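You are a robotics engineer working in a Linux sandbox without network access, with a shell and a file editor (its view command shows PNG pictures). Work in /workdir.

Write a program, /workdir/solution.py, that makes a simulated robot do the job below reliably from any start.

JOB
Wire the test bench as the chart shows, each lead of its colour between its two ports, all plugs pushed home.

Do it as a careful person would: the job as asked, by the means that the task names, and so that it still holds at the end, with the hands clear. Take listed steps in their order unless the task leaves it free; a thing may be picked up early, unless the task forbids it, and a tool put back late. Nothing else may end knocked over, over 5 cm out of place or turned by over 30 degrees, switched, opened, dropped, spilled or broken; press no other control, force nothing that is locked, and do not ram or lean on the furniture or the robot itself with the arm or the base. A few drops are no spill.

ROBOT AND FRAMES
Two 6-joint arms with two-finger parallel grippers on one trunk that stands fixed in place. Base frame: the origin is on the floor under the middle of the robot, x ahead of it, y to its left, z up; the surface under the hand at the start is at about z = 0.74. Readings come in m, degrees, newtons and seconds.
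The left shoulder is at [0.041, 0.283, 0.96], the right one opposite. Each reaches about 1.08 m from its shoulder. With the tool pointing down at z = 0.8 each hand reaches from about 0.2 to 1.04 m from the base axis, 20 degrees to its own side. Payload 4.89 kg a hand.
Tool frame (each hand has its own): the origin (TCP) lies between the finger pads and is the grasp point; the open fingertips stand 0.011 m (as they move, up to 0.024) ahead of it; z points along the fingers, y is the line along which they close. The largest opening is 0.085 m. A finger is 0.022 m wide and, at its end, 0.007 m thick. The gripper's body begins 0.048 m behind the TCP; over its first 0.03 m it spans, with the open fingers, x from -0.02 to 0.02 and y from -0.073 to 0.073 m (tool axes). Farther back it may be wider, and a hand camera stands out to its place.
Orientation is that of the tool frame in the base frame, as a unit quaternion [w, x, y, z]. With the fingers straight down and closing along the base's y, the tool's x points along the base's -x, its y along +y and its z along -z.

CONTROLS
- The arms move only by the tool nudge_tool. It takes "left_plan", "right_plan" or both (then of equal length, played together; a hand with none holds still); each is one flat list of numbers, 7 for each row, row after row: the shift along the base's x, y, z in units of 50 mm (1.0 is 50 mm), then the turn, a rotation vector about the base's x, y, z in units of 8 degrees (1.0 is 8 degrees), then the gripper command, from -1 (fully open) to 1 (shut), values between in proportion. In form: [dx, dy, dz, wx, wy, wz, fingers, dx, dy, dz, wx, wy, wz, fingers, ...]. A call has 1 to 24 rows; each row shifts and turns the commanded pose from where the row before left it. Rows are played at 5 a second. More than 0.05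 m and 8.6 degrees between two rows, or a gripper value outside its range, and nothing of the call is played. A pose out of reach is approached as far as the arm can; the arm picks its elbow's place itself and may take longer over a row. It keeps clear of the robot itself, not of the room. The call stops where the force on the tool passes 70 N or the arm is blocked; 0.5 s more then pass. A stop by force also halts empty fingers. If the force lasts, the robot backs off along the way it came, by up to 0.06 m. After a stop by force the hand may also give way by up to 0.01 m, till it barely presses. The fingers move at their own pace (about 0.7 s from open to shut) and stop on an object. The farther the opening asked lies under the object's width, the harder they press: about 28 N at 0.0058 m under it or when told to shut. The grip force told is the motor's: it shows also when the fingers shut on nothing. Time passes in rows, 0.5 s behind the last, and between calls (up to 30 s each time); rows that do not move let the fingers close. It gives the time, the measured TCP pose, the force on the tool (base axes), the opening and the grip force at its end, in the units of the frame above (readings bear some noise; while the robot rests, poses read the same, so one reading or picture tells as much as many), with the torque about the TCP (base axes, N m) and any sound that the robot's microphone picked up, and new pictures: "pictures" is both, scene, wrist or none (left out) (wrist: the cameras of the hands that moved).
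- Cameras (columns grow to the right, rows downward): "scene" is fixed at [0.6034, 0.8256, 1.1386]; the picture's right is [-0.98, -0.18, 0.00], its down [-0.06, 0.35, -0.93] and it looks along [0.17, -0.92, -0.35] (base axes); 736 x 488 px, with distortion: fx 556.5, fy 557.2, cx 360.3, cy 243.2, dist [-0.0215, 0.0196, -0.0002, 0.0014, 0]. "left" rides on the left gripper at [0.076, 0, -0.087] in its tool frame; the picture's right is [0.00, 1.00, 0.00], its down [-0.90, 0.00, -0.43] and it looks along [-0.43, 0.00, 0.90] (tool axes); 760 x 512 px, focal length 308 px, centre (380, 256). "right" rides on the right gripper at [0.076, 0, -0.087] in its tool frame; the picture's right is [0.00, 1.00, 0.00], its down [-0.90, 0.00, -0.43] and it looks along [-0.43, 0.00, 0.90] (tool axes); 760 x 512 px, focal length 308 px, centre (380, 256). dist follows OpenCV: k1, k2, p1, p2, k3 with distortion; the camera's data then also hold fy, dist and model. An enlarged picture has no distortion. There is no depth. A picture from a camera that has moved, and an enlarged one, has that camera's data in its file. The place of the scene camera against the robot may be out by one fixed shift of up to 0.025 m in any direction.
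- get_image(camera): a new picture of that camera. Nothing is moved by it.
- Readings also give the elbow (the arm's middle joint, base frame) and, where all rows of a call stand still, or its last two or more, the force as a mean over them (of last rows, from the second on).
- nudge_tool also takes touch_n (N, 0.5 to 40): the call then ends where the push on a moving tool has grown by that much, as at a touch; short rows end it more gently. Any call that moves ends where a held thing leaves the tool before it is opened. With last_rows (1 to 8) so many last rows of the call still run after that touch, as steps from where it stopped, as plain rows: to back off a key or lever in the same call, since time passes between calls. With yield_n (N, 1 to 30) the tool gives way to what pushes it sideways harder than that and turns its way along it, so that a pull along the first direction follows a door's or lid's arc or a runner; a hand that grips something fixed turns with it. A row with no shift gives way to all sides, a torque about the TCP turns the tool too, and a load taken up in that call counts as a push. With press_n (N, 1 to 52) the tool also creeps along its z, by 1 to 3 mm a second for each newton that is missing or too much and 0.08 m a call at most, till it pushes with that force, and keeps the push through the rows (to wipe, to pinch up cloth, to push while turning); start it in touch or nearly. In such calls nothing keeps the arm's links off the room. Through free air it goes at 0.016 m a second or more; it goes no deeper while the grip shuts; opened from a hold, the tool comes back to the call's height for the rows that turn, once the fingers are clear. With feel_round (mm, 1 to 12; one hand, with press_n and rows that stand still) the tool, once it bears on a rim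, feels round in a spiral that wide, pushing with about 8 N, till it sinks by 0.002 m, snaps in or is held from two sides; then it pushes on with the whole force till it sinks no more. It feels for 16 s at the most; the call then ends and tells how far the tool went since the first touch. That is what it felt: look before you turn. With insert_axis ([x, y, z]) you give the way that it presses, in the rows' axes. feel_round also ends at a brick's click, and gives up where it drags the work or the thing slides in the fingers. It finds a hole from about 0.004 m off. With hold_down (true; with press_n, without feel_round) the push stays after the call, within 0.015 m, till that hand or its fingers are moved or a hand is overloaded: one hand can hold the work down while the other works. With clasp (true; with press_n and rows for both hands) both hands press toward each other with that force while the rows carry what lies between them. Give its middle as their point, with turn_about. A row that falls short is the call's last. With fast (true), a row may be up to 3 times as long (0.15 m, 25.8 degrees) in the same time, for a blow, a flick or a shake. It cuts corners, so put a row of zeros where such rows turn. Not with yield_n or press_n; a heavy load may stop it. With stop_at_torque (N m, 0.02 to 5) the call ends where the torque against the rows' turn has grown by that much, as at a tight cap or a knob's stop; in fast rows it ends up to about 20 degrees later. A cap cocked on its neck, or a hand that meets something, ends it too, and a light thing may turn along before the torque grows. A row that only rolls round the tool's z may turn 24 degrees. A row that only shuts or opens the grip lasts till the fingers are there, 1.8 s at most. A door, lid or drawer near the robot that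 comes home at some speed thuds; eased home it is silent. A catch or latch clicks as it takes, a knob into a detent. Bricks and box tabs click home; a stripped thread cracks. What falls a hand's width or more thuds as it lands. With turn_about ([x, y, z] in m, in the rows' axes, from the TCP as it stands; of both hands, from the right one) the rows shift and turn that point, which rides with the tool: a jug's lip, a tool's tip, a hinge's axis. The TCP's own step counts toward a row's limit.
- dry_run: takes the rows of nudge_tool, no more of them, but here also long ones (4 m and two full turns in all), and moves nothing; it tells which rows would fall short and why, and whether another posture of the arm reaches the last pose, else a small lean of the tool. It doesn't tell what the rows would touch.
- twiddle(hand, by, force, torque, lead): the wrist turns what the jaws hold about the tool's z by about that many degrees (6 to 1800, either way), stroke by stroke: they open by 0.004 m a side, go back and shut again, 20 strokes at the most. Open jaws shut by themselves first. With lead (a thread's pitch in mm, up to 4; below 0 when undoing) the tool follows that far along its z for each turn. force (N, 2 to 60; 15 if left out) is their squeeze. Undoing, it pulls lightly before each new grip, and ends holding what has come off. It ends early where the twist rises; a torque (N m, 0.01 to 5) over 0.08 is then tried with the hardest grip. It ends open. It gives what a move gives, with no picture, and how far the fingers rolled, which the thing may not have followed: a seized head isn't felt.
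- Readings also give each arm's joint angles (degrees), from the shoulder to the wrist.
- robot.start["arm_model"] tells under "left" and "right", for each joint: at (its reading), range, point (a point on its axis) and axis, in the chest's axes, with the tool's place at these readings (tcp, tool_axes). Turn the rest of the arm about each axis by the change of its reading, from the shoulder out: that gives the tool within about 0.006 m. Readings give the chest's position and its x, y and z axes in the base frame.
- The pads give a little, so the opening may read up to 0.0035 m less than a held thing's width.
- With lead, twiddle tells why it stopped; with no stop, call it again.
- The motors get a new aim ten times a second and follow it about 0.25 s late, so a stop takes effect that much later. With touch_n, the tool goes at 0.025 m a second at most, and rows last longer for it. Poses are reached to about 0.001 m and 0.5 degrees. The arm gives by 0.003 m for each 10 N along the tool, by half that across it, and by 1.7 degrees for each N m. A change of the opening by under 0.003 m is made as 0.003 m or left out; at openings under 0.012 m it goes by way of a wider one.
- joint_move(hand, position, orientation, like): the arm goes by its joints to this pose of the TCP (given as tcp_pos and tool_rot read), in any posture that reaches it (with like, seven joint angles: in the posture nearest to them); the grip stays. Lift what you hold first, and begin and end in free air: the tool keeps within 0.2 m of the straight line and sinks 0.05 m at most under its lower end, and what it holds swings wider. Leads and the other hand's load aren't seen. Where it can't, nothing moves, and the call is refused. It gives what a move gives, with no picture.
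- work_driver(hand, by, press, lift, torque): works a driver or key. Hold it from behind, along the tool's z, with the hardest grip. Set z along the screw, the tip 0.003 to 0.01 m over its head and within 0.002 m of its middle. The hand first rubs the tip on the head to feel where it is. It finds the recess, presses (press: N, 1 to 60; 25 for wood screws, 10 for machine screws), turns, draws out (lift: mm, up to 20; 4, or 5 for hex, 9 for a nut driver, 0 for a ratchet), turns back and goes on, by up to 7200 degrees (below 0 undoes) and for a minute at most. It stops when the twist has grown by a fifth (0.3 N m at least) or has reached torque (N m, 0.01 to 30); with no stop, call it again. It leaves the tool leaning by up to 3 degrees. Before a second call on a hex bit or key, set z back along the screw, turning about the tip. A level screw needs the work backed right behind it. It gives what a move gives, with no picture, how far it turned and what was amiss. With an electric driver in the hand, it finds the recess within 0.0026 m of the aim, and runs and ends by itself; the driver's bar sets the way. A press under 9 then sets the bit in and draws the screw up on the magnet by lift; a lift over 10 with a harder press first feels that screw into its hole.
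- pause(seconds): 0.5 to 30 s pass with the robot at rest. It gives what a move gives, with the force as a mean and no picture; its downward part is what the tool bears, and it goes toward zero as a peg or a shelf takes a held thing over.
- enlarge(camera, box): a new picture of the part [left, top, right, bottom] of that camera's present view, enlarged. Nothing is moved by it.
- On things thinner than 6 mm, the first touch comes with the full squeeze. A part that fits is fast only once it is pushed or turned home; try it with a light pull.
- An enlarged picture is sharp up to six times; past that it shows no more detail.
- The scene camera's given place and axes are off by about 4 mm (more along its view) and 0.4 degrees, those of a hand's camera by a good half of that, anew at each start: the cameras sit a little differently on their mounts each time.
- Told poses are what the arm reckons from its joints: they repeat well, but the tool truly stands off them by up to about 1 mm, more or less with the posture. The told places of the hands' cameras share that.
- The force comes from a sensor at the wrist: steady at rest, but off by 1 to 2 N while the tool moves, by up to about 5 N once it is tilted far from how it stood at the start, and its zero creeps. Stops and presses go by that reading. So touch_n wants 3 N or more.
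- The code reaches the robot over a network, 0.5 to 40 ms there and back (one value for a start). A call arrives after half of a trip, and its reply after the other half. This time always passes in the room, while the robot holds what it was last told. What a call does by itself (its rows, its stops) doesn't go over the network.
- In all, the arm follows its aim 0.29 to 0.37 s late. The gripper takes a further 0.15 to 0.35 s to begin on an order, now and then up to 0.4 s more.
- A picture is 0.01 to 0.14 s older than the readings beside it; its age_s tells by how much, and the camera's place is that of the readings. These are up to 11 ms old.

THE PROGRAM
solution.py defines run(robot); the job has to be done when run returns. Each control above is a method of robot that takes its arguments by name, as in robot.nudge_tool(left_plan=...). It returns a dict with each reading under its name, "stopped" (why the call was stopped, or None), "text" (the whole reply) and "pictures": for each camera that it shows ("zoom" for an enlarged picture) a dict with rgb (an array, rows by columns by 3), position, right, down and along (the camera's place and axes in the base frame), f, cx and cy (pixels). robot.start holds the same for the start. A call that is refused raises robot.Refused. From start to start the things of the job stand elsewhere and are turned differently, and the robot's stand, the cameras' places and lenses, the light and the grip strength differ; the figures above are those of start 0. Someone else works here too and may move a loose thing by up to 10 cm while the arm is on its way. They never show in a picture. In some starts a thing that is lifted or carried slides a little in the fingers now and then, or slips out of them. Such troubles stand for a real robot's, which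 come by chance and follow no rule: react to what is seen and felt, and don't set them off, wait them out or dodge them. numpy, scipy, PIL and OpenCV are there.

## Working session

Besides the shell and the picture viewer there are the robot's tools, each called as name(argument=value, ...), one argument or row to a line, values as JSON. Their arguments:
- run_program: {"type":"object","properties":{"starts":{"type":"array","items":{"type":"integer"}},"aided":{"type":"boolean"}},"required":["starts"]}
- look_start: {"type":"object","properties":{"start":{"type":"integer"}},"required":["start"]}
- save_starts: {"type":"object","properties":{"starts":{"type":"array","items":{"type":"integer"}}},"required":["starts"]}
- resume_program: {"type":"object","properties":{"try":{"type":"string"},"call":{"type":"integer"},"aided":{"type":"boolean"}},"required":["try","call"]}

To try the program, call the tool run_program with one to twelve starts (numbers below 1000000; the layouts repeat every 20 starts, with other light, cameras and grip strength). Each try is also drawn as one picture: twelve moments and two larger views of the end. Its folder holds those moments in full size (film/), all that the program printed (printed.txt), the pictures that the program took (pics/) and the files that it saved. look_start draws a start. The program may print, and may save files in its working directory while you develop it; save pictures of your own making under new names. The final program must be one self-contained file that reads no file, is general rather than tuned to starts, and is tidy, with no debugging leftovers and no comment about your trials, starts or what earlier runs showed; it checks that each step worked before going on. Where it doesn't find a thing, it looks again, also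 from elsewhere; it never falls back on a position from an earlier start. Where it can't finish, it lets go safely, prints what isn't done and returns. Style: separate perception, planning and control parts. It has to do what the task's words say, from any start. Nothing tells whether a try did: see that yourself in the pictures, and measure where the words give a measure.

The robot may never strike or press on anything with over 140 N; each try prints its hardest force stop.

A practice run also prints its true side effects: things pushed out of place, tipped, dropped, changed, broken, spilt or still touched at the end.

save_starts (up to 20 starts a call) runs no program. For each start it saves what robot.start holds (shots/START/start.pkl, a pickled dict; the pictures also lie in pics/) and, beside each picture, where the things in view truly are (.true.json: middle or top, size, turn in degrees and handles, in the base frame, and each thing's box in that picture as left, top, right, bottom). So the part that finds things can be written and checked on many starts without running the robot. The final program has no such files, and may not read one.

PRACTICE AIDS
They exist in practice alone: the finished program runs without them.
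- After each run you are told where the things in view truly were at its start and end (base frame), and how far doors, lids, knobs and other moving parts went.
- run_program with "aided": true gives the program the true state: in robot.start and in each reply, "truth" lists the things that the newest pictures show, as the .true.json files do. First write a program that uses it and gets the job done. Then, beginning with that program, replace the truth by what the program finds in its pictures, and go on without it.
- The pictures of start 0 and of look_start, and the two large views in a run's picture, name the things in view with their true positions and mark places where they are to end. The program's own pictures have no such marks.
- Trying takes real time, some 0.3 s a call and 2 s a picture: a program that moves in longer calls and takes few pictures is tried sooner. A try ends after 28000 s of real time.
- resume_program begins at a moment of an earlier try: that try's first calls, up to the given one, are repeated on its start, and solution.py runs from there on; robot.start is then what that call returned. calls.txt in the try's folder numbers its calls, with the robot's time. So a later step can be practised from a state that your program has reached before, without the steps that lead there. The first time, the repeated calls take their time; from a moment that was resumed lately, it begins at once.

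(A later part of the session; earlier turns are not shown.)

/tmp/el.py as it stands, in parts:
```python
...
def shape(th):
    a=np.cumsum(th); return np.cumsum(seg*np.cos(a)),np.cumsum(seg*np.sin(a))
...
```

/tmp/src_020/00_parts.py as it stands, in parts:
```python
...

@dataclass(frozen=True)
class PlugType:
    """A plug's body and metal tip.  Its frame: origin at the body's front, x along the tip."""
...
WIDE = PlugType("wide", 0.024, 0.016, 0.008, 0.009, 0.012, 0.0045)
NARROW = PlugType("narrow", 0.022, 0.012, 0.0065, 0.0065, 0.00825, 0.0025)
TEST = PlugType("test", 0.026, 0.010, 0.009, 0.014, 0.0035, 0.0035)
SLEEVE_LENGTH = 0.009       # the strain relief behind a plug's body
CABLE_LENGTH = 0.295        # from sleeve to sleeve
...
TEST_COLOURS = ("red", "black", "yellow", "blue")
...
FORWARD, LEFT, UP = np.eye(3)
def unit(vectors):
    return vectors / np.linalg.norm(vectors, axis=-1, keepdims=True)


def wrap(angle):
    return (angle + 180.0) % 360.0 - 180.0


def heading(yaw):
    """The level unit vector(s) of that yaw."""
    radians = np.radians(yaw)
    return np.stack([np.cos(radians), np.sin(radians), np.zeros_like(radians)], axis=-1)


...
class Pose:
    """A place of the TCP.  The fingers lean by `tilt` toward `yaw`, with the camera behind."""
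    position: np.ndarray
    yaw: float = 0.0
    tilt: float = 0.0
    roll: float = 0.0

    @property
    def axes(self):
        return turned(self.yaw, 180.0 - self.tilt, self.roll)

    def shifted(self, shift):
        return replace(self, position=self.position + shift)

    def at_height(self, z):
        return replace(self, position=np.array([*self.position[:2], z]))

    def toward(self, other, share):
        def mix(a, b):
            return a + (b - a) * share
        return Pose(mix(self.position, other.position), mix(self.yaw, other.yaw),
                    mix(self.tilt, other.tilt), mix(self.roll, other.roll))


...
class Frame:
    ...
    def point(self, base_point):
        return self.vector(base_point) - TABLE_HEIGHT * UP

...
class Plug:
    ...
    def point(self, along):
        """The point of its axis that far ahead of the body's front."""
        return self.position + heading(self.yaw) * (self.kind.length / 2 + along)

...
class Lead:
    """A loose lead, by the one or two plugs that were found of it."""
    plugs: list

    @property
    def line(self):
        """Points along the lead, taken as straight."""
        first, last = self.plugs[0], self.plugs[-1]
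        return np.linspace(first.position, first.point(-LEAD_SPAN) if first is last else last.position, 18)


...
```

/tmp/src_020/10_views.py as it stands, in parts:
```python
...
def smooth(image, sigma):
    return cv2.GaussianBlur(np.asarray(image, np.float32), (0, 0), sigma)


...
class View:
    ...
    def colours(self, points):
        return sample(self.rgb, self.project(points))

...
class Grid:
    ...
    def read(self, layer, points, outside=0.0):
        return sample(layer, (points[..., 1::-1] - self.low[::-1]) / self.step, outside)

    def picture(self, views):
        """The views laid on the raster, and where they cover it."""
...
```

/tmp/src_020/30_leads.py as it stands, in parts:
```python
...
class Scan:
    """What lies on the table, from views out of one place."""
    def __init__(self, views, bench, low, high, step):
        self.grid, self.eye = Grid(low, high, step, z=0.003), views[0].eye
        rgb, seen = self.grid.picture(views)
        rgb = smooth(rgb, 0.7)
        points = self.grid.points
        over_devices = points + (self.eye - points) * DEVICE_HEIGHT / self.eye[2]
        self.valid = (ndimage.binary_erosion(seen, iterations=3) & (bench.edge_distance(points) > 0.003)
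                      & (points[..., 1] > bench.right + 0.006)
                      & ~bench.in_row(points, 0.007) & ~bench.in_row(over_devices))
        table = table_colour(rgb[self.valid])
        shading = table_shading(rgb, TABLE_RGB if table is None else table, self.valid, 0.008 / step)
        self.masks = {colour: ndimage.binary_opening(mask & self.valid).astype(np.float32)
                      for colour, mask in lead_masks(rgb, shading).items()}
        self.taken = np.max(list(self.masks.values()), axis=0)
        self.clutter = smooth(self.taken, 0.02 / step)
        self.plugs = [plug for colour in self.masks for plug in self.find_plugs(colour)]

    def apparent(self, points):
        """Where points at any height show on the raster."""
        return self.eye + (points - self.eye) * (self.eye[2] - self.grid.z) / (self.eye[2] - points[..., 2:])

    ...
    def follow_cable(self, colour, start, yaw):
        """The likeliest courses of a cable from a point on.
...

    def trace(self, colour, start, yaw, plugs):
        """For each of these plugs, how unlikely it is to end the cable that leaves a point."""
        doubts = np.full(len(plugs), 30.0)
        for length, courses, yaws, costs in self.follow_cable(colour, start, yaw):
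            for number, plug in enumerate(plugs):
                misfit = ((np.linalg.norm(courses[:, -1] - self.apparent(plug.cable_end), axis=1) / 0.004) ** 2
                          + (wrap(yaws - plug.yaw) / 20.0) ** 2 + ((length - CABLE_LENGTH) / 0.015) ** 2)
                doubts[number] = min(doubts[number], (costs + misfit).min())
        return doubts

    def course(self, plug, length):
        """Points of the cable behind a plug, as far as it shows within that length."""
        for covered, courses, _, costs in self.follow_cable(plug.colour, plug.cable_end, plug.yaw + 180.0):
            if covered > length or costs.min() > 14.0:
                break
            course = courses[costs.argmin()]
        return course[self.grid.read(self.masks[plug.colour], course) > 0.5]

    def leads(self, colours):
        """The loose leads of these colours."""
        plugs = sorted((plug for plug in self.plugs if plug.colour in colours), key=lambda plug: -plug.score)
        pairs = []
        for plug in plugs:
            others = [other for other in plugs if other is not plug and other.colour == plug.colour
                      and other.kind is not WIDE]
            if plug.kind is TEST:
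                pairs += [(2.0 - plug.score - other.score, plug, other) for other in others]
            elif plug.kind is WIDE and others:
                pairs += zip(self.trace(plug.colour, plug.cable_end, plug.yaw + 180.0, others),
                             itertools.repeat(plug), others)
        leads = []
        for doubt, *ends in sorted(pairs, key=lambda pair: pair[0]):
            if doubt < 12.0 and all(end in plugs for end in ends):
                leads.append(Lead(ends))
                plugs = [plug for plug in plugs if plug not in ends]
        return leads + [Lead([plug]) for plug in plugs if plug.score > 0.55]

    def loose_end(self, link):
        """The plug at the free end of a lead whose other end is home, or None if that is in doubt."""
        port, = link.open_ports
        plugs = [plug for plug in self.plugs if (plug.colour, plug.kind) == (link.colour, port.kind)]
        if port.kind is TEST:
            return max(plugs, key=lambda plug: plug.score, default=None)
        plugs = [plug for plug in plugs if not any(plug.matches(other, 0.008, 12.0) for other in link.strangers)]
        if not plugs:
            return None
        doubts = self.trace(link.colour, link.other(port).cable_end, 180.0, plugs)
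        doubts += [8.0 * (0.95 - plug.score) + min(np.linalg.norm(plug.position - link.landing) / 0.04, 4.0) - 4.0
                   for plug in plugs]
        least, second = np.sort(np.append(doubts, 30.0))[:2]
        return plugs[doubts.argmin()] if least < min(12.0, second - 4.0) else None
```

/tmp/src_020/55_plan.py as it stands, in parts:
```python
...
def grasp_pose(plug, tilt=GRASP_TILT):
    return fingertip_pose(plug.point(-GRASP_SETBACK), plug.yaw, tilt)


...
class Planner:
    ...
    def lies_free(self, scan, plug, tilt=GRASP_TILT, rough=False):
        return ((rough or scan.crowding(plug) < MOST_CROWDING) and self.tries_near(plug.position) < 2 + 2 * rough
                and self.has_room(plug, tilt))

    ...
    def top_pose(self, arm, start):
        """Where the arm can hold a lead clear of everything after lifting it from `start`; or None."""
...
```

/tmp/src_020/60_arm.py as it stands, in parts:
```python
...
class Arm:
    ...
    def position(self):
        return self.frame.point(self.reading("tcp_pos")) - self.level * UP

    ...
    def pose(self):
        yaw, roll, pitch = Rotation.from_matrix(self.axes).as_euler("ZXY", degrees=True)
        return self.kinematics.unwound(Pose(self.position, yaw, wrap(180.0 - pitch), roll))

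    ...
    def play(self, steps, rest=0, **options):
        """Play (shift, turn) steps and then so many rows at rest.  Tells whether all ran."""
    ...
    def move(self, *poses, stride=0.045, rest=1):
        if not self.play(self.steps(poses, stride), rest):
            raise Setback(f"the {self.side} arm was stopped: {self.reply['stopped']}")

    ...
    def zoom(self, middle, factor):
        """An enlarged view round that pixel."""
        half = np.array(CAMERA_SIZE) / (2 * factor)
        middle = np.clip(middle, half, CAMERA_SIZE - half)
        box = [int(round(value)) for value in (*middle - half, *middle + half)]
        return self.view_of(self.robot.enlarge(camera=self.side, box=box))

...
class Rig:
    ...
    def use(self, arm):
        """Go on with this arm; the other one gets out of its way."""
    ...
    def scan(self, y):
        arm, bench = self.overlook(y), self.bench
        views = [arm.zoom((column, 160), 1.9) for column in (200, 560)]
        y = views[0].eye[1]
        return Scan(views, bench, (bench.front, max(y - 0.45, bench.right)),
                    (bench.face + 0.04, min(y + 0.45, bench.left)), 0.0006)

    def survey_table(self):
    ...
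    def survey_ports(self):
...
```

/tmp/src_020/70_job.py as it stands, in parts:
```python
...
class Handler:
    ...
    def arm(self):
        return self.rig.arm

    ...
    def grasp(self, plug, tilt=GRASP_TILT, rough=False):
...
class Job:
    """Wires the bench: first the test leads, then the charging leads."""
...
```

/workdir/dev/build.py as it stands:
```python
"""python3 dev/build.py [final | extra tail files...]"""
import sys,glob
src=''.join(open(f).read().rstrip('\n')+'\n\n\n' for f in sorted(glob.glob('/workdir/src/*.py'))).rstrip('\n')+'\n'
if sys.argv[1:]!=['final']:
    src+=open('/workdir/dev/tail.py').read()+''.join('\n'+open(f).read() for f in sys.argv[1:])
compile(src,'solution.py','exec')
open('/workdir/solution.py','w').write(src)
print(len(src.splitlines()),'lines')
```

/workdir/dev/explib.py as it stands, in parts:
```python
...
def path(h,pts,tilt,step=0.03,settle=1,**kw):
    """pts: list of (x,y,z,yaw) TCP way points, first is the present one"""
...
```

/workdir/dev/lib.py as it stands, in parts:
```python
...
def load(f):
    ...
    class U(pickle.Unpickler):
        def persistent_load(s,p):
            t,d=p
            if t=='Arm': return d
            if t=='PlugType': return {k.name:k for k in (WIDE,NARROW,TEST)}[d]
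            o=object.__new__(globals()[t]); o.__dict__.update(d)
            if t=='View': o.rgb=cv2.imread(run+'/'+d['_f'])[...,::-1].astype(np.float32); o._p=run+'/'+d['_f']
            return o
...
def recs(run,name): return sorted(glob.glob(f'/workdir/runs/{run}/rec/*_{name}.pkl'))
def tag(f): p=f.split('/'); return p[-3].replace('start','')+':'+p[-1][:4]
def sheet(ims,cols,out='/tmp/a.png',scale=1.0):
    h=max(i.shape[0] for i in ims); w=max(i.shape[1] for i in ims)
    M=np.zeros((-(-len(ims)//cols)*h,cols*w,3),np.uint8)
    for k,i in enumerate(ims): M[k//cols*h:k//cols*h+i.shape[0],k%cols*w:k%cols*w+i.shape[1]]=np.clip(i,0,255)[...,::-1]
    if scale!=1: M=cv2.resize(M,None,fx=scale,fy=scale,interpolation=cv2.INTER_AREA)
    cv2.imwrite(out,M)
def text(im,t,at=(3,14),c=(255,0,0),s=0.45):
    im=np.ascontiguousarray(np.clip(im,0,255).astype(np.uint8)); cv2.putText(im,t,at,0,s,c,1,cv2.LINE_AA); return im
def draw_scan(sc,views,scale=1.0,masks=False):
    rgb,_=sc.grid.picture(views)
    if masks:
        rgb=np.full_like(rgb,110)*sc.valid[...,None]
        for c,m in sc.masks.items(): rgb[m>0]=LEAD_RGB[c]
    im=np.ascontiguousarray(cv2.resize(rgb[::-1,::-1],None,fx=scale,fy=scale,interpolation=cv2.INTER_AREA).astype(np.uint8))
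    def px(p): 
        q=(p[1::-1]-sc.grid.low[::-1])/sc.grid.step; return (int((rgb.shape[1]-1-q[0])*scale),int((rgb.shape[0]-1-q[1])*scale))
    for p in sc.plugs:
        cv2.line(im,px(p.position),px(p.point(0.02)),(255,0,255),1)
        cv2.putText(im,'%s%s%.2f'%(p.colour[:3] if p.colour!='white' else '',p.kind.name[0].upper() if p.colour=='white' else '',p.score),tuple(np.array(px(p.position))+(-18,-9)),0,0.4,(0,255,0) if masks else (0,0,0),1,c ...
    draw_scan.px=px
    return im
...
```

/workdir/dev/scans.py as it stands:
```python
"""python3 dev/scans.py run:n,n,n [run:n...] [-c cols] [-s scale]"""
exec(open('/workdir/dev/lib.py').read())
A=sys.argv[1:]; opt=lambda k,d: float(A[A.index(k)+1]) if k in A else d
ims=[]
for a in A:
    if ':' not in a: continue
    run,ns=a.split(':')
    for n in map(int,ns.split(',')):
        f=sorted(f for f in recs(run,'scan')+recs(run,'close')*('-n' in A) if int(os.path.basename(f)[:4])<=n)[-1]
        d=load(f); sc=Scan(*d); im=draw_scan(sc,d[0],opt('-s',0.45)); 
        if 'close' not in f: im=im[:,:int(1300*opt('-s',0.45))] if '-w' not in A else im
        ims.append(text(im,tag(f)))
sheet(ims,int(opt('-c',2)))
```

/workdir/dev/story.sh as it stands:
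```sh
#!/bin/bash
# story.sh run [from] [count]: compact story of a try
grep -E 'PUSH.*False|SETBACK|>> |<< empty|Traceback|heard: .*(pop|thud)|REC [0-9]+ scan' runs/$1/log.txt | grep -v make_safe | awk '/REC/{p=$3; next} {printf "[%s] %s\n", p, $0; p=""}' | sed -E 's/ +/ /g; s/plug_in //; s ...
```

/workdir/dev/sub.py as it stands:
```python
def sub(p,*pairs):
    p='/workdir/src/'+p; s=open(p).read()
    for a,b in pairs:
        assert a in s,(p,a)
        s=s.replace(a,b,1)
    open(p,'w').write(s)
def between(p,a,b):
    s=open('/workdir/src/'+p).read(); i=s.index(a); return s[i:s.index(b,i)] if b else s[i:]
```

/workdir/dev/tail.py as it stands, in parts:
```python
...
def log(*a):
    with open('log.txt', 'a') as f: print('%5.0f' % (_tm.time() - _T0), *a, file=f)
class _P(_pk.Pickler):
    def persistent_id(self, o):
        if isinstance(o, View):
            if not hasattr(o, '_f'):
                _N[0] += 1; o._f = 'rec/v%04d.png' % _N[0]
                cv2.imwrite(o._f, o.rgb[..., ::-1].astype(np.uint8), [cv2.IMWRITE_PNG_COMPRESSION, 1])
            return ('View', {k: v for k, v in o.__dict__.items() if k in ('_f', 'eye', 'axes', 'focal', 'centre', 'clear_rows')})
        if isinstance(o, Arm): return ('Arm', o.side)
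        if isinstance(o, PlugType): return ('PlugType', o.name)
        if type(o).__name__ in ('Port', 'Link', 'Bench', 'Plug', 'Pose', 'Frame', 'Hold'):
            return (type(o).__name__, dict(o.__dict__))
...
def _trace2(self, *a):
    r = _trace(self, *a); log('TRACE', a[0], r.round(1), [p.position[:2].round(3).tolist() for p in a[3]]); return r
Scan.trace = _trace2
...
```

View /tmp/a.png

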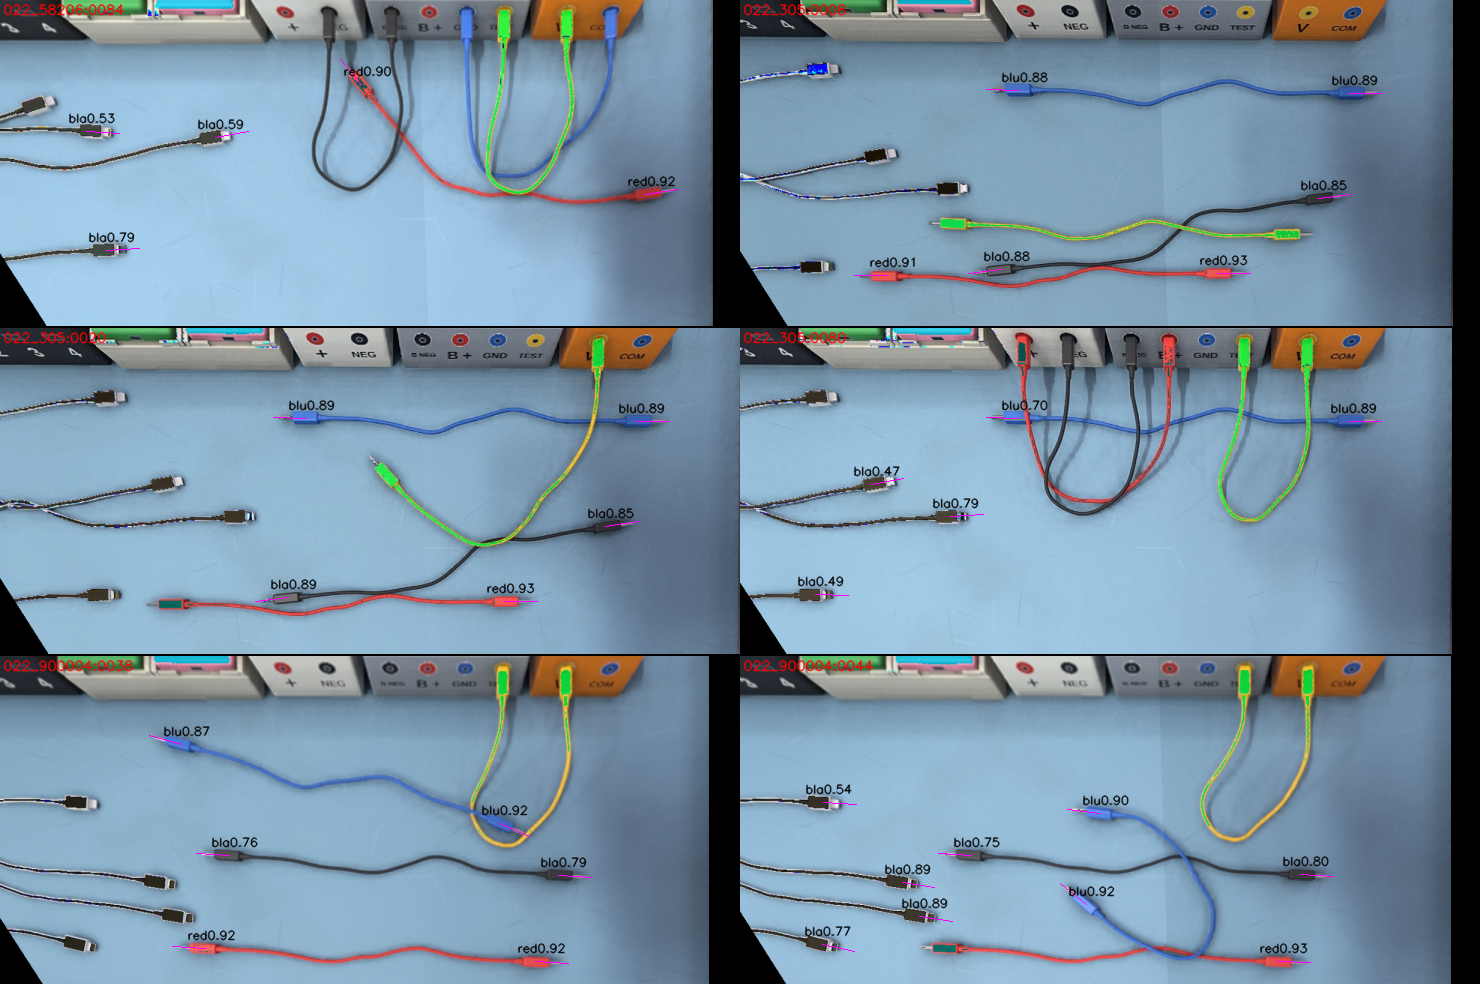

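```bash
cd /workdir && python3 - <<'EOF'
s=open('dev/tail.py').read()
s=s.replace("cv2.imwrite(o._f, o.rgb[..., ::-1].astype(np.uint8), [cv2.IMWRITE_PNG_COMPRESSION, 1])","o._g = np.maximum(o.rgb.max((0, 1)) / 255, 1); cv2.imwrite(o._f, (o.rgb / o._g)[..., ::-1].round().astype(np.uint8), [cv2.IMWRITE_PNG_COMPRESSION, 1])").replace("('_f', 'eye'","('_f', '_g', 'eye'")
open('dev/tail.py','w').write(s)
s=open('dev/lib.py').read()
s=s.replace(".astype(np.float32); o._p=",".astype(np.float32)*np.float32(d.get('_g',1)); o._p=")
s=s.replace("rgb,_=sc.grid.picture(views)\n","rgb,_=sc.grid.picture(views); rgb=rgb.clip(0,255)\n")
open('dev/lib.py','w').write(s)
EOF
dev/story.sh 022_start102 10 30; grep -A32 'the yellow phone' runs/022_start102/log.txt | grep -E 'mv|PUSH|AGAIN|hold' | tail -22 | cut -c1-150; python3 -c "
import cv2
a=cv2.imread('runs/022_start102/film.png'); print(a.shape); h=a.shape[0]; cv2.imwrite('/tmp/a.png',a[int(h*0.52):])"
```

```text
[104] 625 >> left wide (0.818,0.338,83) -> hub port 3 landing [ 0.7005 -0.1916 0. ]
[116] 720 >> right narrow (0.718,-0.193,-99) -> the pink phone
[128] 863 >> left wide (0.742,0.203,76) -> hub port 4 landing [0.7436 0.2677 0. ]
[140] 934 >> left narrow (0.719,0.229,83) -> the yellow phone
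[152] 986 >> left wide (0.650,0.328,100) -> hub port 1 landing [ 0.7224 -0.1332 0. ]
[164] 1047 >> left RESET -> hub port 1 landing [ 0.7447 -0.1462 0. ]
[] 1058 mv l t660 21 [0.8428 0.1147 0.0626] -0.1 20.0 0.1 F [ 0.4 -0.3 1.5] gap 0.0159 heard: pop
[174] 1109 >> right narrow (0.753,-0.134,-86) -> the green phone
[186] 1158 >> clear left narrow (0.782,-0.029,-163) -> [ 0.718 -0.1565] yaw -90 rough True
[190] 1182 !! the fingers did not get a proper hold
[192] 1189 >> clear left wide (0.801,0.105,-131) -> [0.7626 0.3575] yaw 80 rough True
[198] 1236 >> left wide (0.765,0.367,100) -> hub port 2 landing [0.7011 0.3142 0. ]
[210] 1297 >> left narrow (0.797,0.238,41) -> the red phone
[214] 1309 !! the fingers did not get a proper hold
[216] 1315 >> left narrow (0.798,0.238,41) -> the red phone
[220] 1324 !! the fingers did not get a proper hold
[222] 1329 >> left RESET -> hub port 2 landing [0.7222 0.327 0. ]
[] 1341 mv l t906 21 [0.8427 0.0787 0.0627] 0.2 20.1 -0.3 F [ 0.8 -0.3 2.1] gap 0.0159 heard: pop
[232] 1389 >> left narrow (0.733,0.294,86) -> the red phone
[236] 1428 >> recheck 0
[] 1428 >> empty_among 
[] 1448 << empty_among []
  938    mv l t564 16 [0.7215 0.2586 0.1272] 83.5 19.9 0.1 F [-0.4 -1.2  1.2] gap 0.0203  
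  941    mv l t566 5 [0.7181 0.2164 0.0393] 83.4 19.9 0.1 F [-0.8 -1.6  2.2] gap 0.0203  
  942    mv l t568 10 [0.7176 0.2163 0.0269] 83.4 19.9 0.1 F [-0.9 -1.4  1.8] gap 0.0203 {'touch_n': 4.0} stopped in row 9 (left hand): the force on t
  943    mv l t569 1 [0.7177 0.2164 0.0277] 83.4 19.9 0.1 F [-0.1 -1.1  0.7] gap 0.0203  
  944    mv l t571 0 [0.7177 0.2163 0.0277] 83.4 19.9 0.1 F [-0.4 -1.2  1. ] gap 0.0119  
  952    mv l t575 15 [0.7865 0.1899 0.0628] 0.2 20.2 0.3 F [ 0.5 -0.2  1.5] gap 0.0119  
  956 REC 146 measure_hold front [-12.8485   0.0889  30.4077] tilt 20.9 prot 3.9 share 0.77 2.7s
  963    mv l t580 5 [0.8561 0.1883 0.0628] 0.3 20.8 -0.1 F [-0.  -0.3  1. ] gap 0.0119  
  965    mv l t581 1 [0.867  0.1882 0.0644] 0.2 20.8 -0.2 F [ 0.2 -0.6  1.2] gap 0.0119  
  967    mv l t582 1 [0.8722 0.1877 0.0641] 0.3 20.8 -0.1 F [ 0.4 -0.6  1.3] gap 0.0119  
  973    mv l t586 17 [0.8843 0.1879 0.064 ] 0.2 20.0 0.1 F [-0.7  0.   0.5] gap 0.0119 {'touch_n': 21.0} stopped in row 17 (left hand): the force on 
  973 PUSH left narrow True from [-4.1 -0.5  0.2] to [ 7.7 -0.3 -0.3] port [0.9056 0.1884 0.04  ] tilt 21 prot 3.9
  975    mv l t587 0 [0.8853 0.1881 0.0639] 0.1 20.7 -0.2 F [ 0.1 -0.4  1.6] gap 0.0168  
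  975    mv l t588 1 [0.8822 0.1883 0.0623] 0.1 20.7 -0.2 F [ 0.5 -0.   1.7] gap 0.0168  
  976    mv l t590 0 [0.8822 0.1884 0.0623] 0.1 20.7 -0.2 F [-0.1  0.6  1.5] gap 0.0119  
  979    mv l t592 12 [0.8825 0.1881 0.0625] 0.2 20.2 -0.3 F [-1.7  0.4  2.4] gap 0.0119 {'touch_n': 21.0} stopped in row 8 (left hand): the force on 
  979 AGAIN left narrow False from [-4.1 -0.5  0.2] to [ 5.9 -0.2 -1.7] port [0.9056 0.1884 0.04  ] tilt 21 prot 3.9
  981    mv l t594 0 [0.883  0.1883 0.0621] 0.2 21.1 0.0 F [ 0.6 -0.2  1.4] gap 0.0197  
  982    mv l t595 3 [0.8611 0.1879 0.1185] 0.2 21.1 0.0 F [-0.1 -0.5  1.3] gap 0.0197  
  983    mv l t598 7 [0.7226 0.0609 0.3216] -0.1 6.0 -0.2 F [-0.3  0.1  1.6] gap 0.0853  
  990    mv l t605 18 [0.6457 0.3573 0.1255] 99.7 19.9 -0.0 F [-0.6 -0.9  1.6] gap 0.0241  
  992    mv l t607 5 [0.6528 0.3153 0.04  ] 100.2 19.9 0.1 F [-0.6 -2.   0.8] gap 0.0241  
(1000, 1280, 3)
```

View /tmp/a.png

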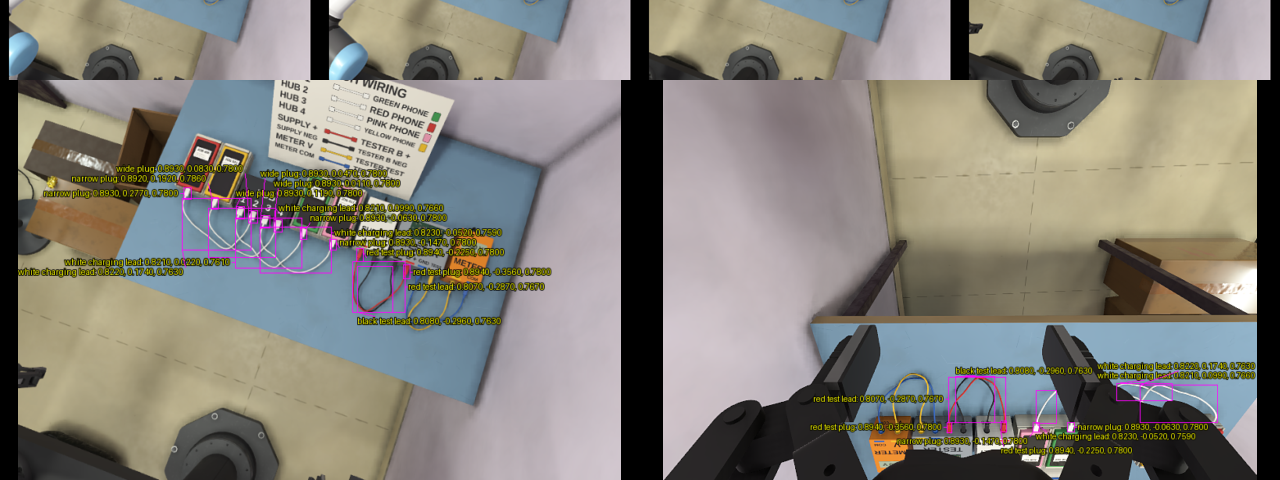

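```bash
cd /workdir && python3 dev/scans.py 022_start102:104,116,128,152,186,192 -c 2 -s 0.55 -n
```

```text
(no output)
```

View /tmp/a.png

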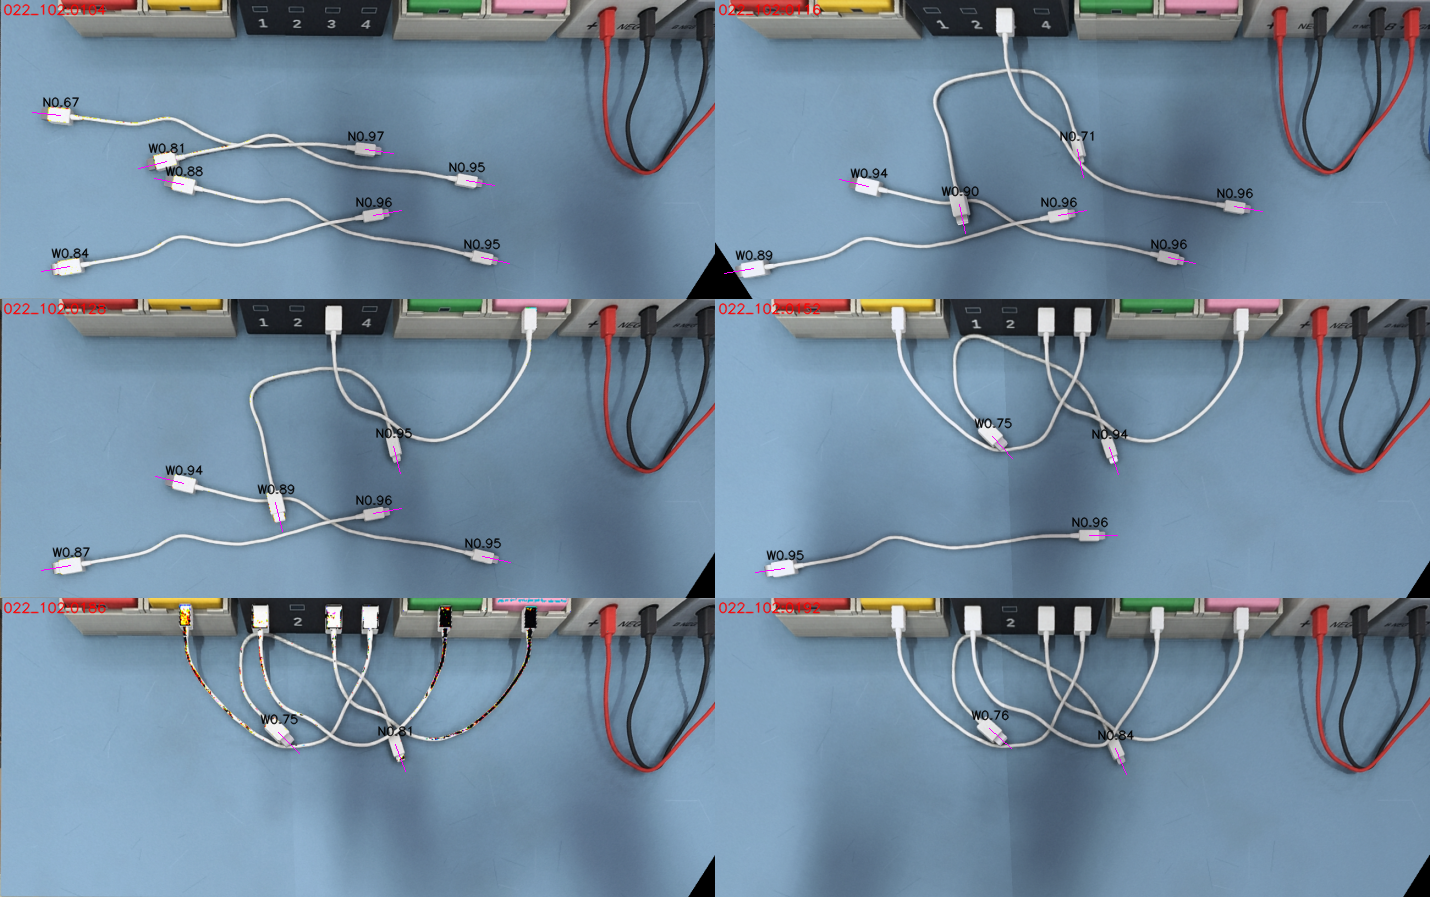

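```bash
cd /workdir && cat > /tmp/e4.py <<'EOF'
def _run(robot):
    job=Job(robot); rig=job.rig; rig.survey_table(); rig.survey_ports(); P=job.planner
    n=int(_os.getcwd().split('start')[-1])
    white = n%20==9
    sc=job.scan(0.08 if white else -0.35); L,R=rig.arms; arm=L if white else R
    plug=min((p for p in sc.plugs if p.kind is (WIDE if white else TEST) and p.yaw>0 and P.lies_free(sc,p)),key=lambda p:p.position[0])
    rig.use(arm); job.handler.grasp(plug); s=grasp_pose(plug)
    def tail(t):
        r=robot.get_image(camera='scene'); out=[]
        for o in r['truth']:
            if 'plug' in o['name'] and 'middle' in o:
                p=rig.frame.point(o['middle']); d=p-arm.position
                if p[2]>0.008 and d[2]<-0.1: out.append(np.array([d@heading(arm.pose.yaw),d@heading(arm.pose.yaw+90),d[2]]).round(3))
        log('TAIL',t,'%.0f %.0f'%(arm.pose.yaw,arm.pose.tilt),out)
    top=P.top_pose(arm,s); arm.move(s.shifted(0.07*UP),top,stride=0.03,rest=0)
    log(robot.get_image(camera='scene')['truth'][:2])
    for k in range(4): tail('top')
    arm.move(replace(top,yaw=top.yaw-150),rest=0)
    for k in range(5): tail('turned'); arm.play([],rest=1)
    arm.move(replace(top,yaw=top.yaw-150,tilt=45),rest=5)
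    for k in range(2): tail('tilt45')
    arm.move(replace(top,yaw=top.yaw-150,tilt=4),rest=5)
    for k in range(2): tail('tilt4')
    arm.move(top,rest=0)
    for k in range(3): tail('back')
EOF
python3 dev/build.py /tmp/e4.py
```

```text
2089 lines
```

run_program(
  starts=[9,4],
  aided=true,
)

```text
start 9: the program ran to its end; ended at 83 s after 65 calls; force stops 0; side effects: tb usb0 lead a is still touched; picture: runs/023_start9/film.png
truly, at the start (base frame, m): white charging lead middle [0.683, 0.116, 0.742]; wide plug middle [0.664, 0.281, 0.744], turned 7.0 degrees; narrow plug middle [0.702, -0.048, 0.743], turned -173.0 degrees; white charging lead middle [0.745, 0.139, 0.742]; wide plug middle [0.74, 0.306, 0.744], turned 2.0 degrees; narrow plug middle [0.75, -0.026, 0.743], turned -178.0 degrees; white charging lead middle [0.809, 0.051, 0.742]; wide plug middle [0.801, 0.217, 0.744], turned 3.0 degrees; narrow plug middle [0.817, -0.114, 0.743], turned -177.0 degrees; white charging lead middle [0.843, 0.11, 0.742]; wide plug middle [0.854, 0.277, 0.744], turned -4.0 degrees; narrow plug middle [0.832, -0.054, 0.743], turned 176.0 degrees; red test lead middle [0.674, -0.288, 0.743]; red test plug middle [0.665, -0.121, 0.744], turned 3.0 degrees; red test plug middle [0.683, -0.455, 0.744], turned -177.0 degrees; black test lead middle [0.727, -0.343, 0.743]
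truly, at the end (base frame, m): white charging lead middle [0.691, 0.112, 0.987]; wide plug middle [0.696, 0.163, 1.116], turned 5.0 degrees; narrow plug middle [0.674, 0.115, 0.823], turned -175.0 degrees; white charging lead middle [0.745, 0.139, 0.742]; wide plug middle [0.74, 0.306, 0.744], turned 2.0 degrees; narrow plug middle [0.75, -0.026, 0.743], turned -178.0 degrees; white charging lead middle [0.809, 0.051, 0.742]; wide plug middle [0.801, 0.217, 0.744], turned 3.0 degrees; narrow plug middle [0.817, -0.114, 0.743], turned -177.0 degrees; white charging lead middle [0.843, 0.11, 0.742]; wide plug middle [0.854, 0.277, 0.744], turned -4.0 degrees; narrow plug middle [0.832, -0.054, 0.743], turned 176.0 degrees; red test lead middle [0.674, -0.288, 0.743]; red test plug middle [0.665, -0.121, 0.744], turned 3.0 degrees; red test plug middle [0.683, -0.455, 0.744], turned -177.0 degrees; black test lead middle [0.727, -0.343, 0.743]
-1 setbacks; []

start 4: the program ran to its end; ended at 81 s after 64 calls; force stops 0; side effects: tb red lead a is still touched; picture: runs/023_start4/film.png
truly, at the start (base frame, m): white charging lead middle [0.675, 0.21, 0.742]; wide plug middle [0.671, 0.376, 0.744], turned 3.0 degrees; narrow plug middle [0.657, 0.046, 0.743], turned 166.0 degrees; white charging lead middle [0.711, 0.112, 0.742]; wide plug middle [0.732, 0.278, 0.744], turned -8.0 degrees; narrow plug middle [0.685, -0.051, 0.743], turned 170.0 degrees; white charging lead middle [0.744, 0.13, 0.742]; wide plug middle [0.769, 0.295, 0.744], turned -9.0 degrees; narrow plug middle [0.719, -0.033, 0.743], turned 171.0 degrees; white charging lead middle [0.808, 0.209, 0.742]; wide plug middle [0.82, 0.376, 0.744], turned -4.0 degrees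; narrow plug middle [0.797, 0.045, 0.743], turned 176.0 degrees; red test lead middle [0.646, -0.247, 0.743]; red test plug middle [0.653, -0.08, 0.744], turned -2.0 degrees; red test plug middle [0.639, -0.415, 0.744], turned 178.0 degrees; black test lead middle [0.735, -0.271, 0.743]
truly, at the end (base frame, m): white charging lead middle [0.675, 0.21, 0.742]; wide plug middle [0.671, 0.376, 0.744], turned 3.0 degrees; narrow plug middle [0.657, 0.046, 0.743], turned 166.0 degrees; white charging lead middle [0.711, 0.112, 0.742]; wide plug middle [0.732, 0.278, 0.744], turned -8.0 degrees; narrow plug middle [0.685, -0.051, 0.743], turned 170.0 degrees; white charging lead middle [0.744, 0.13, 0.742]; wide plug middle [0.769, 0.295, 0.744], turned -9.0 degrees; narrow plug middle [0.719, -0.033, 0.743], turned 171.0 degrees; white charging lead middle [0.808, 0.209, 0.742]; wide plug middle [0.82, 0.376, 0.744], turned -4.0 degrees; narrow plug middle [0.797, 0.045, 0.743], turned 176.0 degrees; red test lead middle [0.686, -0.248, 0.988]; red test plug middle [0.699, -0.198, 1.117], turned -3.0 degrees; red test plug middle [0.671, -0.242, 0.822], turned 173.0 degrees; black test lead middle [0.735, -0.271, 0.743]
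-1 setbacks; []
```

```bash
cd /workdir && for r in $(ls -d runs/* | tail -2); do echo $r; grep -E 'TAIL|Error' $r/log.txt | cut -c1-120; done; grep -h "'name'" $r/log.txt | cut -c1-400
```

```text
runs/023_start4
   53 TAIL top 87 20 []
   53 TAIL top 87 20 []
   54 TAIL top 87 20 []
   55 TAIL top 87 20 []
   63 TAIL turned -63 20 []
   65 TAIL turned -63 20 []
   68 TAIL turned -63 20 []
   70 TAIL turned -63 20 []
   72 TAIL turned -63 20 []
   76 TAIL tilt45 -63 45 []
   77 TAIL tilt45 -63 45 []
   82 TAIL tilt4 -63 4 []
   83 TAIL tilt4 -63 4 []
   92 TAIL back 87 20 []
   93 TAIL back 87 20 []
   94 TAIL back 87 20 []
runs/023_start9
   54 TAIL top 96 20 []
   55 TAIL top 96 20 []
   56 TAIL top 96 20 []
   56 TAIL top 96 20 []
   63 TAIL turned -54 20 []
   65 TAIL turned -54 20 []
   67 TAIL turned -54 20 []
   69 TAIL turned -54 20 []
   71 TAIL turned -54 20 []
   76 TAIL tilt45 -54 45 []
   77 TAIL tilt45 -54 45 []
   81 TAIL tilt4 -55 4 []
   82 TAIL tilt4 -55 4 []
   90 TAIL back 96 20 []
   90 TAIL back 96 20 []
   91 TAIL back 96 20 []
   53 [{'name': 'white charging lead', 'centre': [0.713, 0.081, 0.995], 'corners': [[0.698, 0.145, 1.116], [0.698, 0.145, 1.116], [0.729, 0.045, 0.853], [0.729, 0.045, 0.853]], 'top_z': 1.116}, {'name': 'wide plug', 'centre': [0.696, 0.164, 1.116], 'size': [0.016, 0.008, 0.042], 'yaw': 6.0, 'tilt': 90, 'foot_top_z': [1.112, 1.12]}]
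```

```bash
cd /workdir && cat > /tmp/ed.py <<'EOF'
exec(open('/workdir/dev/sub.py').read())
sub('00_parts.py',
(between('00_parts.py','    """A loose lead, by the one','@dataclass\nclass Hold'),
'''    """A loose lead: the one or two plugs that were found of it, points along it, and the leads that lie on it."""
    plugs: list
    line: np.ndarray
    under: list = field(default_factory=list)


'''),
('''    @property
    def cable_end(self):
        return self.point(-self.kind.length - SLEEVE_LENGTH)
''','''    @property
    def cable_end(self):
        return self.point(-self.kind.length - SLEEVE_LENGTH)

    @property
    def line(self):
        """Points along it, from its front to its cable."""
        return np.linspace(self.point(0.0), self.cable_end, 7)
'''))
sub('30_leads.py',
('''        self.clutter = smooth(self.taken, 0.02 / step)
''','''        self.clutter = smooth(self.taken, 0.02 / step)
        self.lightness = np.log(rgb[..., 0] + 4.0)
'''),
(between('30_leads.py','    def trace(self','    def course(self'),
'''    def trace(self, colour, start, yaw, plugs):
        """For each of these plugs, how unlikely it is to end the cable that leaves a point, and by which course."""
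        doubts, best = np.full(len(plugs), np.inf), [None] * len(plugs)
        for length, courses, yaws, costs in self.follow_cable(colour, start, yaw):
            for number, plug in enumerate(plugs):
                total = (costs + (np.linalg.norm(courses[:, -1] - self.apparent(plug.cable_end), axis=1) / 0.004) ** 2
                         + (wrap(yaws - plug.yaw) / 20.0) ** 2 + ((length - CABLE_LENGTH) / 0.015) ** 2)
                if total.min() < doubts[number]:
                    doubts[number], best[number] = total.min(), courses[total.argmin()]
        return doubts, best

'''),
(between('30_leads.py','    def leads(self','    def loose_end'),
'''    def passes_under(self, lead):
        """The points of a lead near which another cable breaks it: by its colour or, if both are white, its shadow."""
        colour = lead.plugs[0].colour
        if colour == "white":
            breaks = (ndimage.grey_closing(ndimage.maximum_filter(self.lightness, 5), 11) - self.lightness) / 0.11
        else:
            breaks = 2.0 * smooth(self.taken - self.masks[colour], 0.7)
        line = ndimage.gaussian_filter1d(ndimage.zoom(lead.line, (8, 1), order=1), 4, axis=0, mode="nearest")[56:-56]
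        span = 40
        if len(line) <= span:
            return np.zeros((0, 3))
        across = np.cross(UP, unit(np.gradient(line, axis=0)))
        band = self.grid.read(breaks, line[:, None] + np.linspace(-0.0021, 0.0021, 15)[:, None] * across[:, None])
        # For each stretch of the line, the highest break on the easiest way through it.
        barrier = band[:-span]
        for ahead in range(1, span):
            barrier = np.maximum(band[ahead:ahead - span], ndimage.minimum_filter1d(barrier, 3, axis=1))
        return line[span // 2:-span // 2][barrier.min(1) > 1.0]

    def leads(self, colours):
        """The loose leads of these colours."""
        plugs = sorted((plug for plug in self.plugs if plug.colour in colours), key=lambda plug: -plug.score)
        pairs = []
        for number, plug in enumerate(plugs):
            others = [other for other in plugs[(number + 1) * (plug.kind is TEST):]
                      if other.colour == plug.colour and other.kind is not WIDE]
            if plug.kind is not NARROW and others:
                for other, doubt, course in zip(others, *self.trace(plug.colour, plug.cable_end, plug.yaw + 180.0,
                                                                    others)):
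                    pairs.append((2.0 - plug.score - other.score if plug.kind is TEST else doubt,
                                  Lead([plug, other], np.concatenate([plug.line, course, other.line[::-1]]))))
        leads = []
        for doubt, lead in sorted(pairs, key=lambda pair: pair[0]):
            if doubt < 12.0 and all(end in plugs for end in lead.plugs):
                leads.append(lead)
                plugs = [plug for plug in plugs if plug not in lead.plugs]
        leads += [Lead([plug], np.concatenate([plug.line, self.course(plug, CABLE_LENGTH)]))
                  for plug in plugs if plug.score > 0.55]
        for lead in leads:
            points = self.passes_under(lead)[:, None, :2]
            lead.under = [other for other in leads if other is not lead
                          and np.any(np.linalg.norm(points - other.line[:, :2], axis=-1) < 0.004)]
        return leads

'''),
('''        doubts = self.trace(link.colour, link.other(port).cable_end, 180.0, plugs)
''','''        doubts = np.minimum(self.trace(link.colour, link.other(port).cable_end, 180.0, plugs)[0], 30.0)
'''))
EOF
python3 /tmp/ed.py; sed -i "s/r = _trace(self, \*a); log('TRACE', a\[0\], r.round(1)/r = _trace(self, *a); a[0] == 'white' and log('TRACE', a[0], r[0].round(1)/" dev/tail.py
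cat > /tmp/und.py <<'EOF'
exec(open('/workdir/dev/lib.py').read())
R={}
for r in sorted(glob.glob('/workdir/runs/0*_start*')):
    s=int(r.split('start')[1])
    if int(os.path.basename(r)[:3]) in (12,13,14,19) and recs(os.path.basename(r),'scan'): R[s%20]=os.path.basename(r)
R[6]='022_start58206'
white=sys.argv[1]=='w'; ims=[]
for s in map(int,sys.argv[2].split(',')) if len(sys.argv)>2 else sorted(R):
    for f in recs(R[s],'scan'):
        d=load(f)
        if (d[0][0].eye[1]>-0.06)==white and d[-1]>0.0004: break
    else: continue
    sc=Scan(*d); t=time.time(); leads=sc.leads(['white'] if white else TEST_COLOURS); t=time.time()-t
    print(s,'%.1fs'%t,[(k,len(l.plugs),[leads.index(o) for o in l.under]) for k,l in enumerate(leads) if l.under or len(l.plugs)<2],'MUTUAL' if any(l in o.under for l in leads for o in l.under) else '')
    im=draw_scan(sc,d[0],0.8); px=draw_scan.px
    for k,l in enumerate(leads):
        cv2.putText(im,str(k),tuple(np.array(px(l.plugs[0].position))+(-5,24)),0,0.6,(255,0,0),2,cv2.LINE_AA)
        for p in sc.passes_under(l)[::6]: cv2.circle(im,tuple(np.array(px(p))+(0,8)),1,(255,0,0),-1)
    x0=max(px(np.array([0.7,0.43 if white else 0.03,0]))[0],0); ims.append(text(im[60:,x0:x0+800],tag(f)))
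sheet(ims,3,scale=0.62)
EOF
python3 /tmp/und.py w; python3 /tmp/und.py t
```

```text
0 1.5s [(0, 2, [1, 2]), (2, 2, [0, 1])] MUTUAL
1 1.5s [(3, 2, [0])] 
2 1.6s [(0, 2, [1]), (1, 2, [0]), (2, 2, [3])] MUTUAL
3 3.4s [(3, 1, []), (4, 1, [])] 
4 2.6s [] 
5 2.0s [(0, 2, [2]), (2, 2, [0])] MUTUAL
7 3.1s [(3, 2, [1])] 
8 2.0s [(3, 2, [2])] 
9 2.7s [] 
10 1.6s [(0, 2, [2]), (3, 2, [1])] 
11 1.9s [(0, 2, [1])] 
12 1.8s [(0, 2, [2]), (1, 2, [0]), (3, 2, [0])] 
13 1.5s [(0, 2, [2]), (2, 2, [0])] MUTUAL
14 1.5s [(0, 2, [2]), (1, 2, [0, 2])] 
15 1.8s [(2, 2, [0]), (3, 1, []), (4, 1, [])] 
16 1.9s [(0, 2, [3]), (2, 2, [1])] 
17 1.4s [(2, 2, [3])] 
18 1.4s [(1, 2, [2]), (3, 2, [0])] 
19 1.5s [(0, 2, [1, 2]), (1, 2, [0, 2]), (2, 2, [0, 1])] MUTUAL
0 1.3s [] 
1 1.3s [] 
2 1.3s [(2, 2, [1])] 
3 1.4s [] 
4 1.4s [] 
5 2.1s [(3, 2, [1])] 
6 2.9s [(2, 2, [0]), (4, 1, [])] 
7 1.4s [] 
8 1.5s [] 
9 1.4s [] 
10 1.4s [(0, 2, [2, 3])] 
11 1.4s [(1, 2, [2]), (2, 2, [1])] MUTUAL
12 1.4s [(3, 2, [0, 2])] 
13 1.4s [] 
14 1.4s [] 
15 1.3s [(0, 2, [1]), (1, 2, [3]), (3, 2, [0])] 
16 1.3s [(1, 2, [2]), (2, 2, [1]), (3, 2, [0])] MUTUAL
17 1.3s [] 
18 1.3s [(0, 2, [3]), (1, 2, [0, 3]), (3, 2, [0, 1])] MUTUAL
19 1.4s [] 
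```

```bash
cd /workdir && python3 /tmp/und.py w 0,13,19,5,3,15 >/dev/null; cp /tmp/a.png /tmp/b.png; python3 /tmp/und.py t 11,16,18 > /dev/null; python3 -c "
import cv2,numpy as np
a=cv2.imread('/tmp/b.png');b=cv2.imread('/tmp/a.png');w=min(a.shape[1],b.shape[1]);cv2.imwrite('/tmp/a.png',np.vstack([a[:,:w],b[:,:w]]))"
```

```text
(no output)
```

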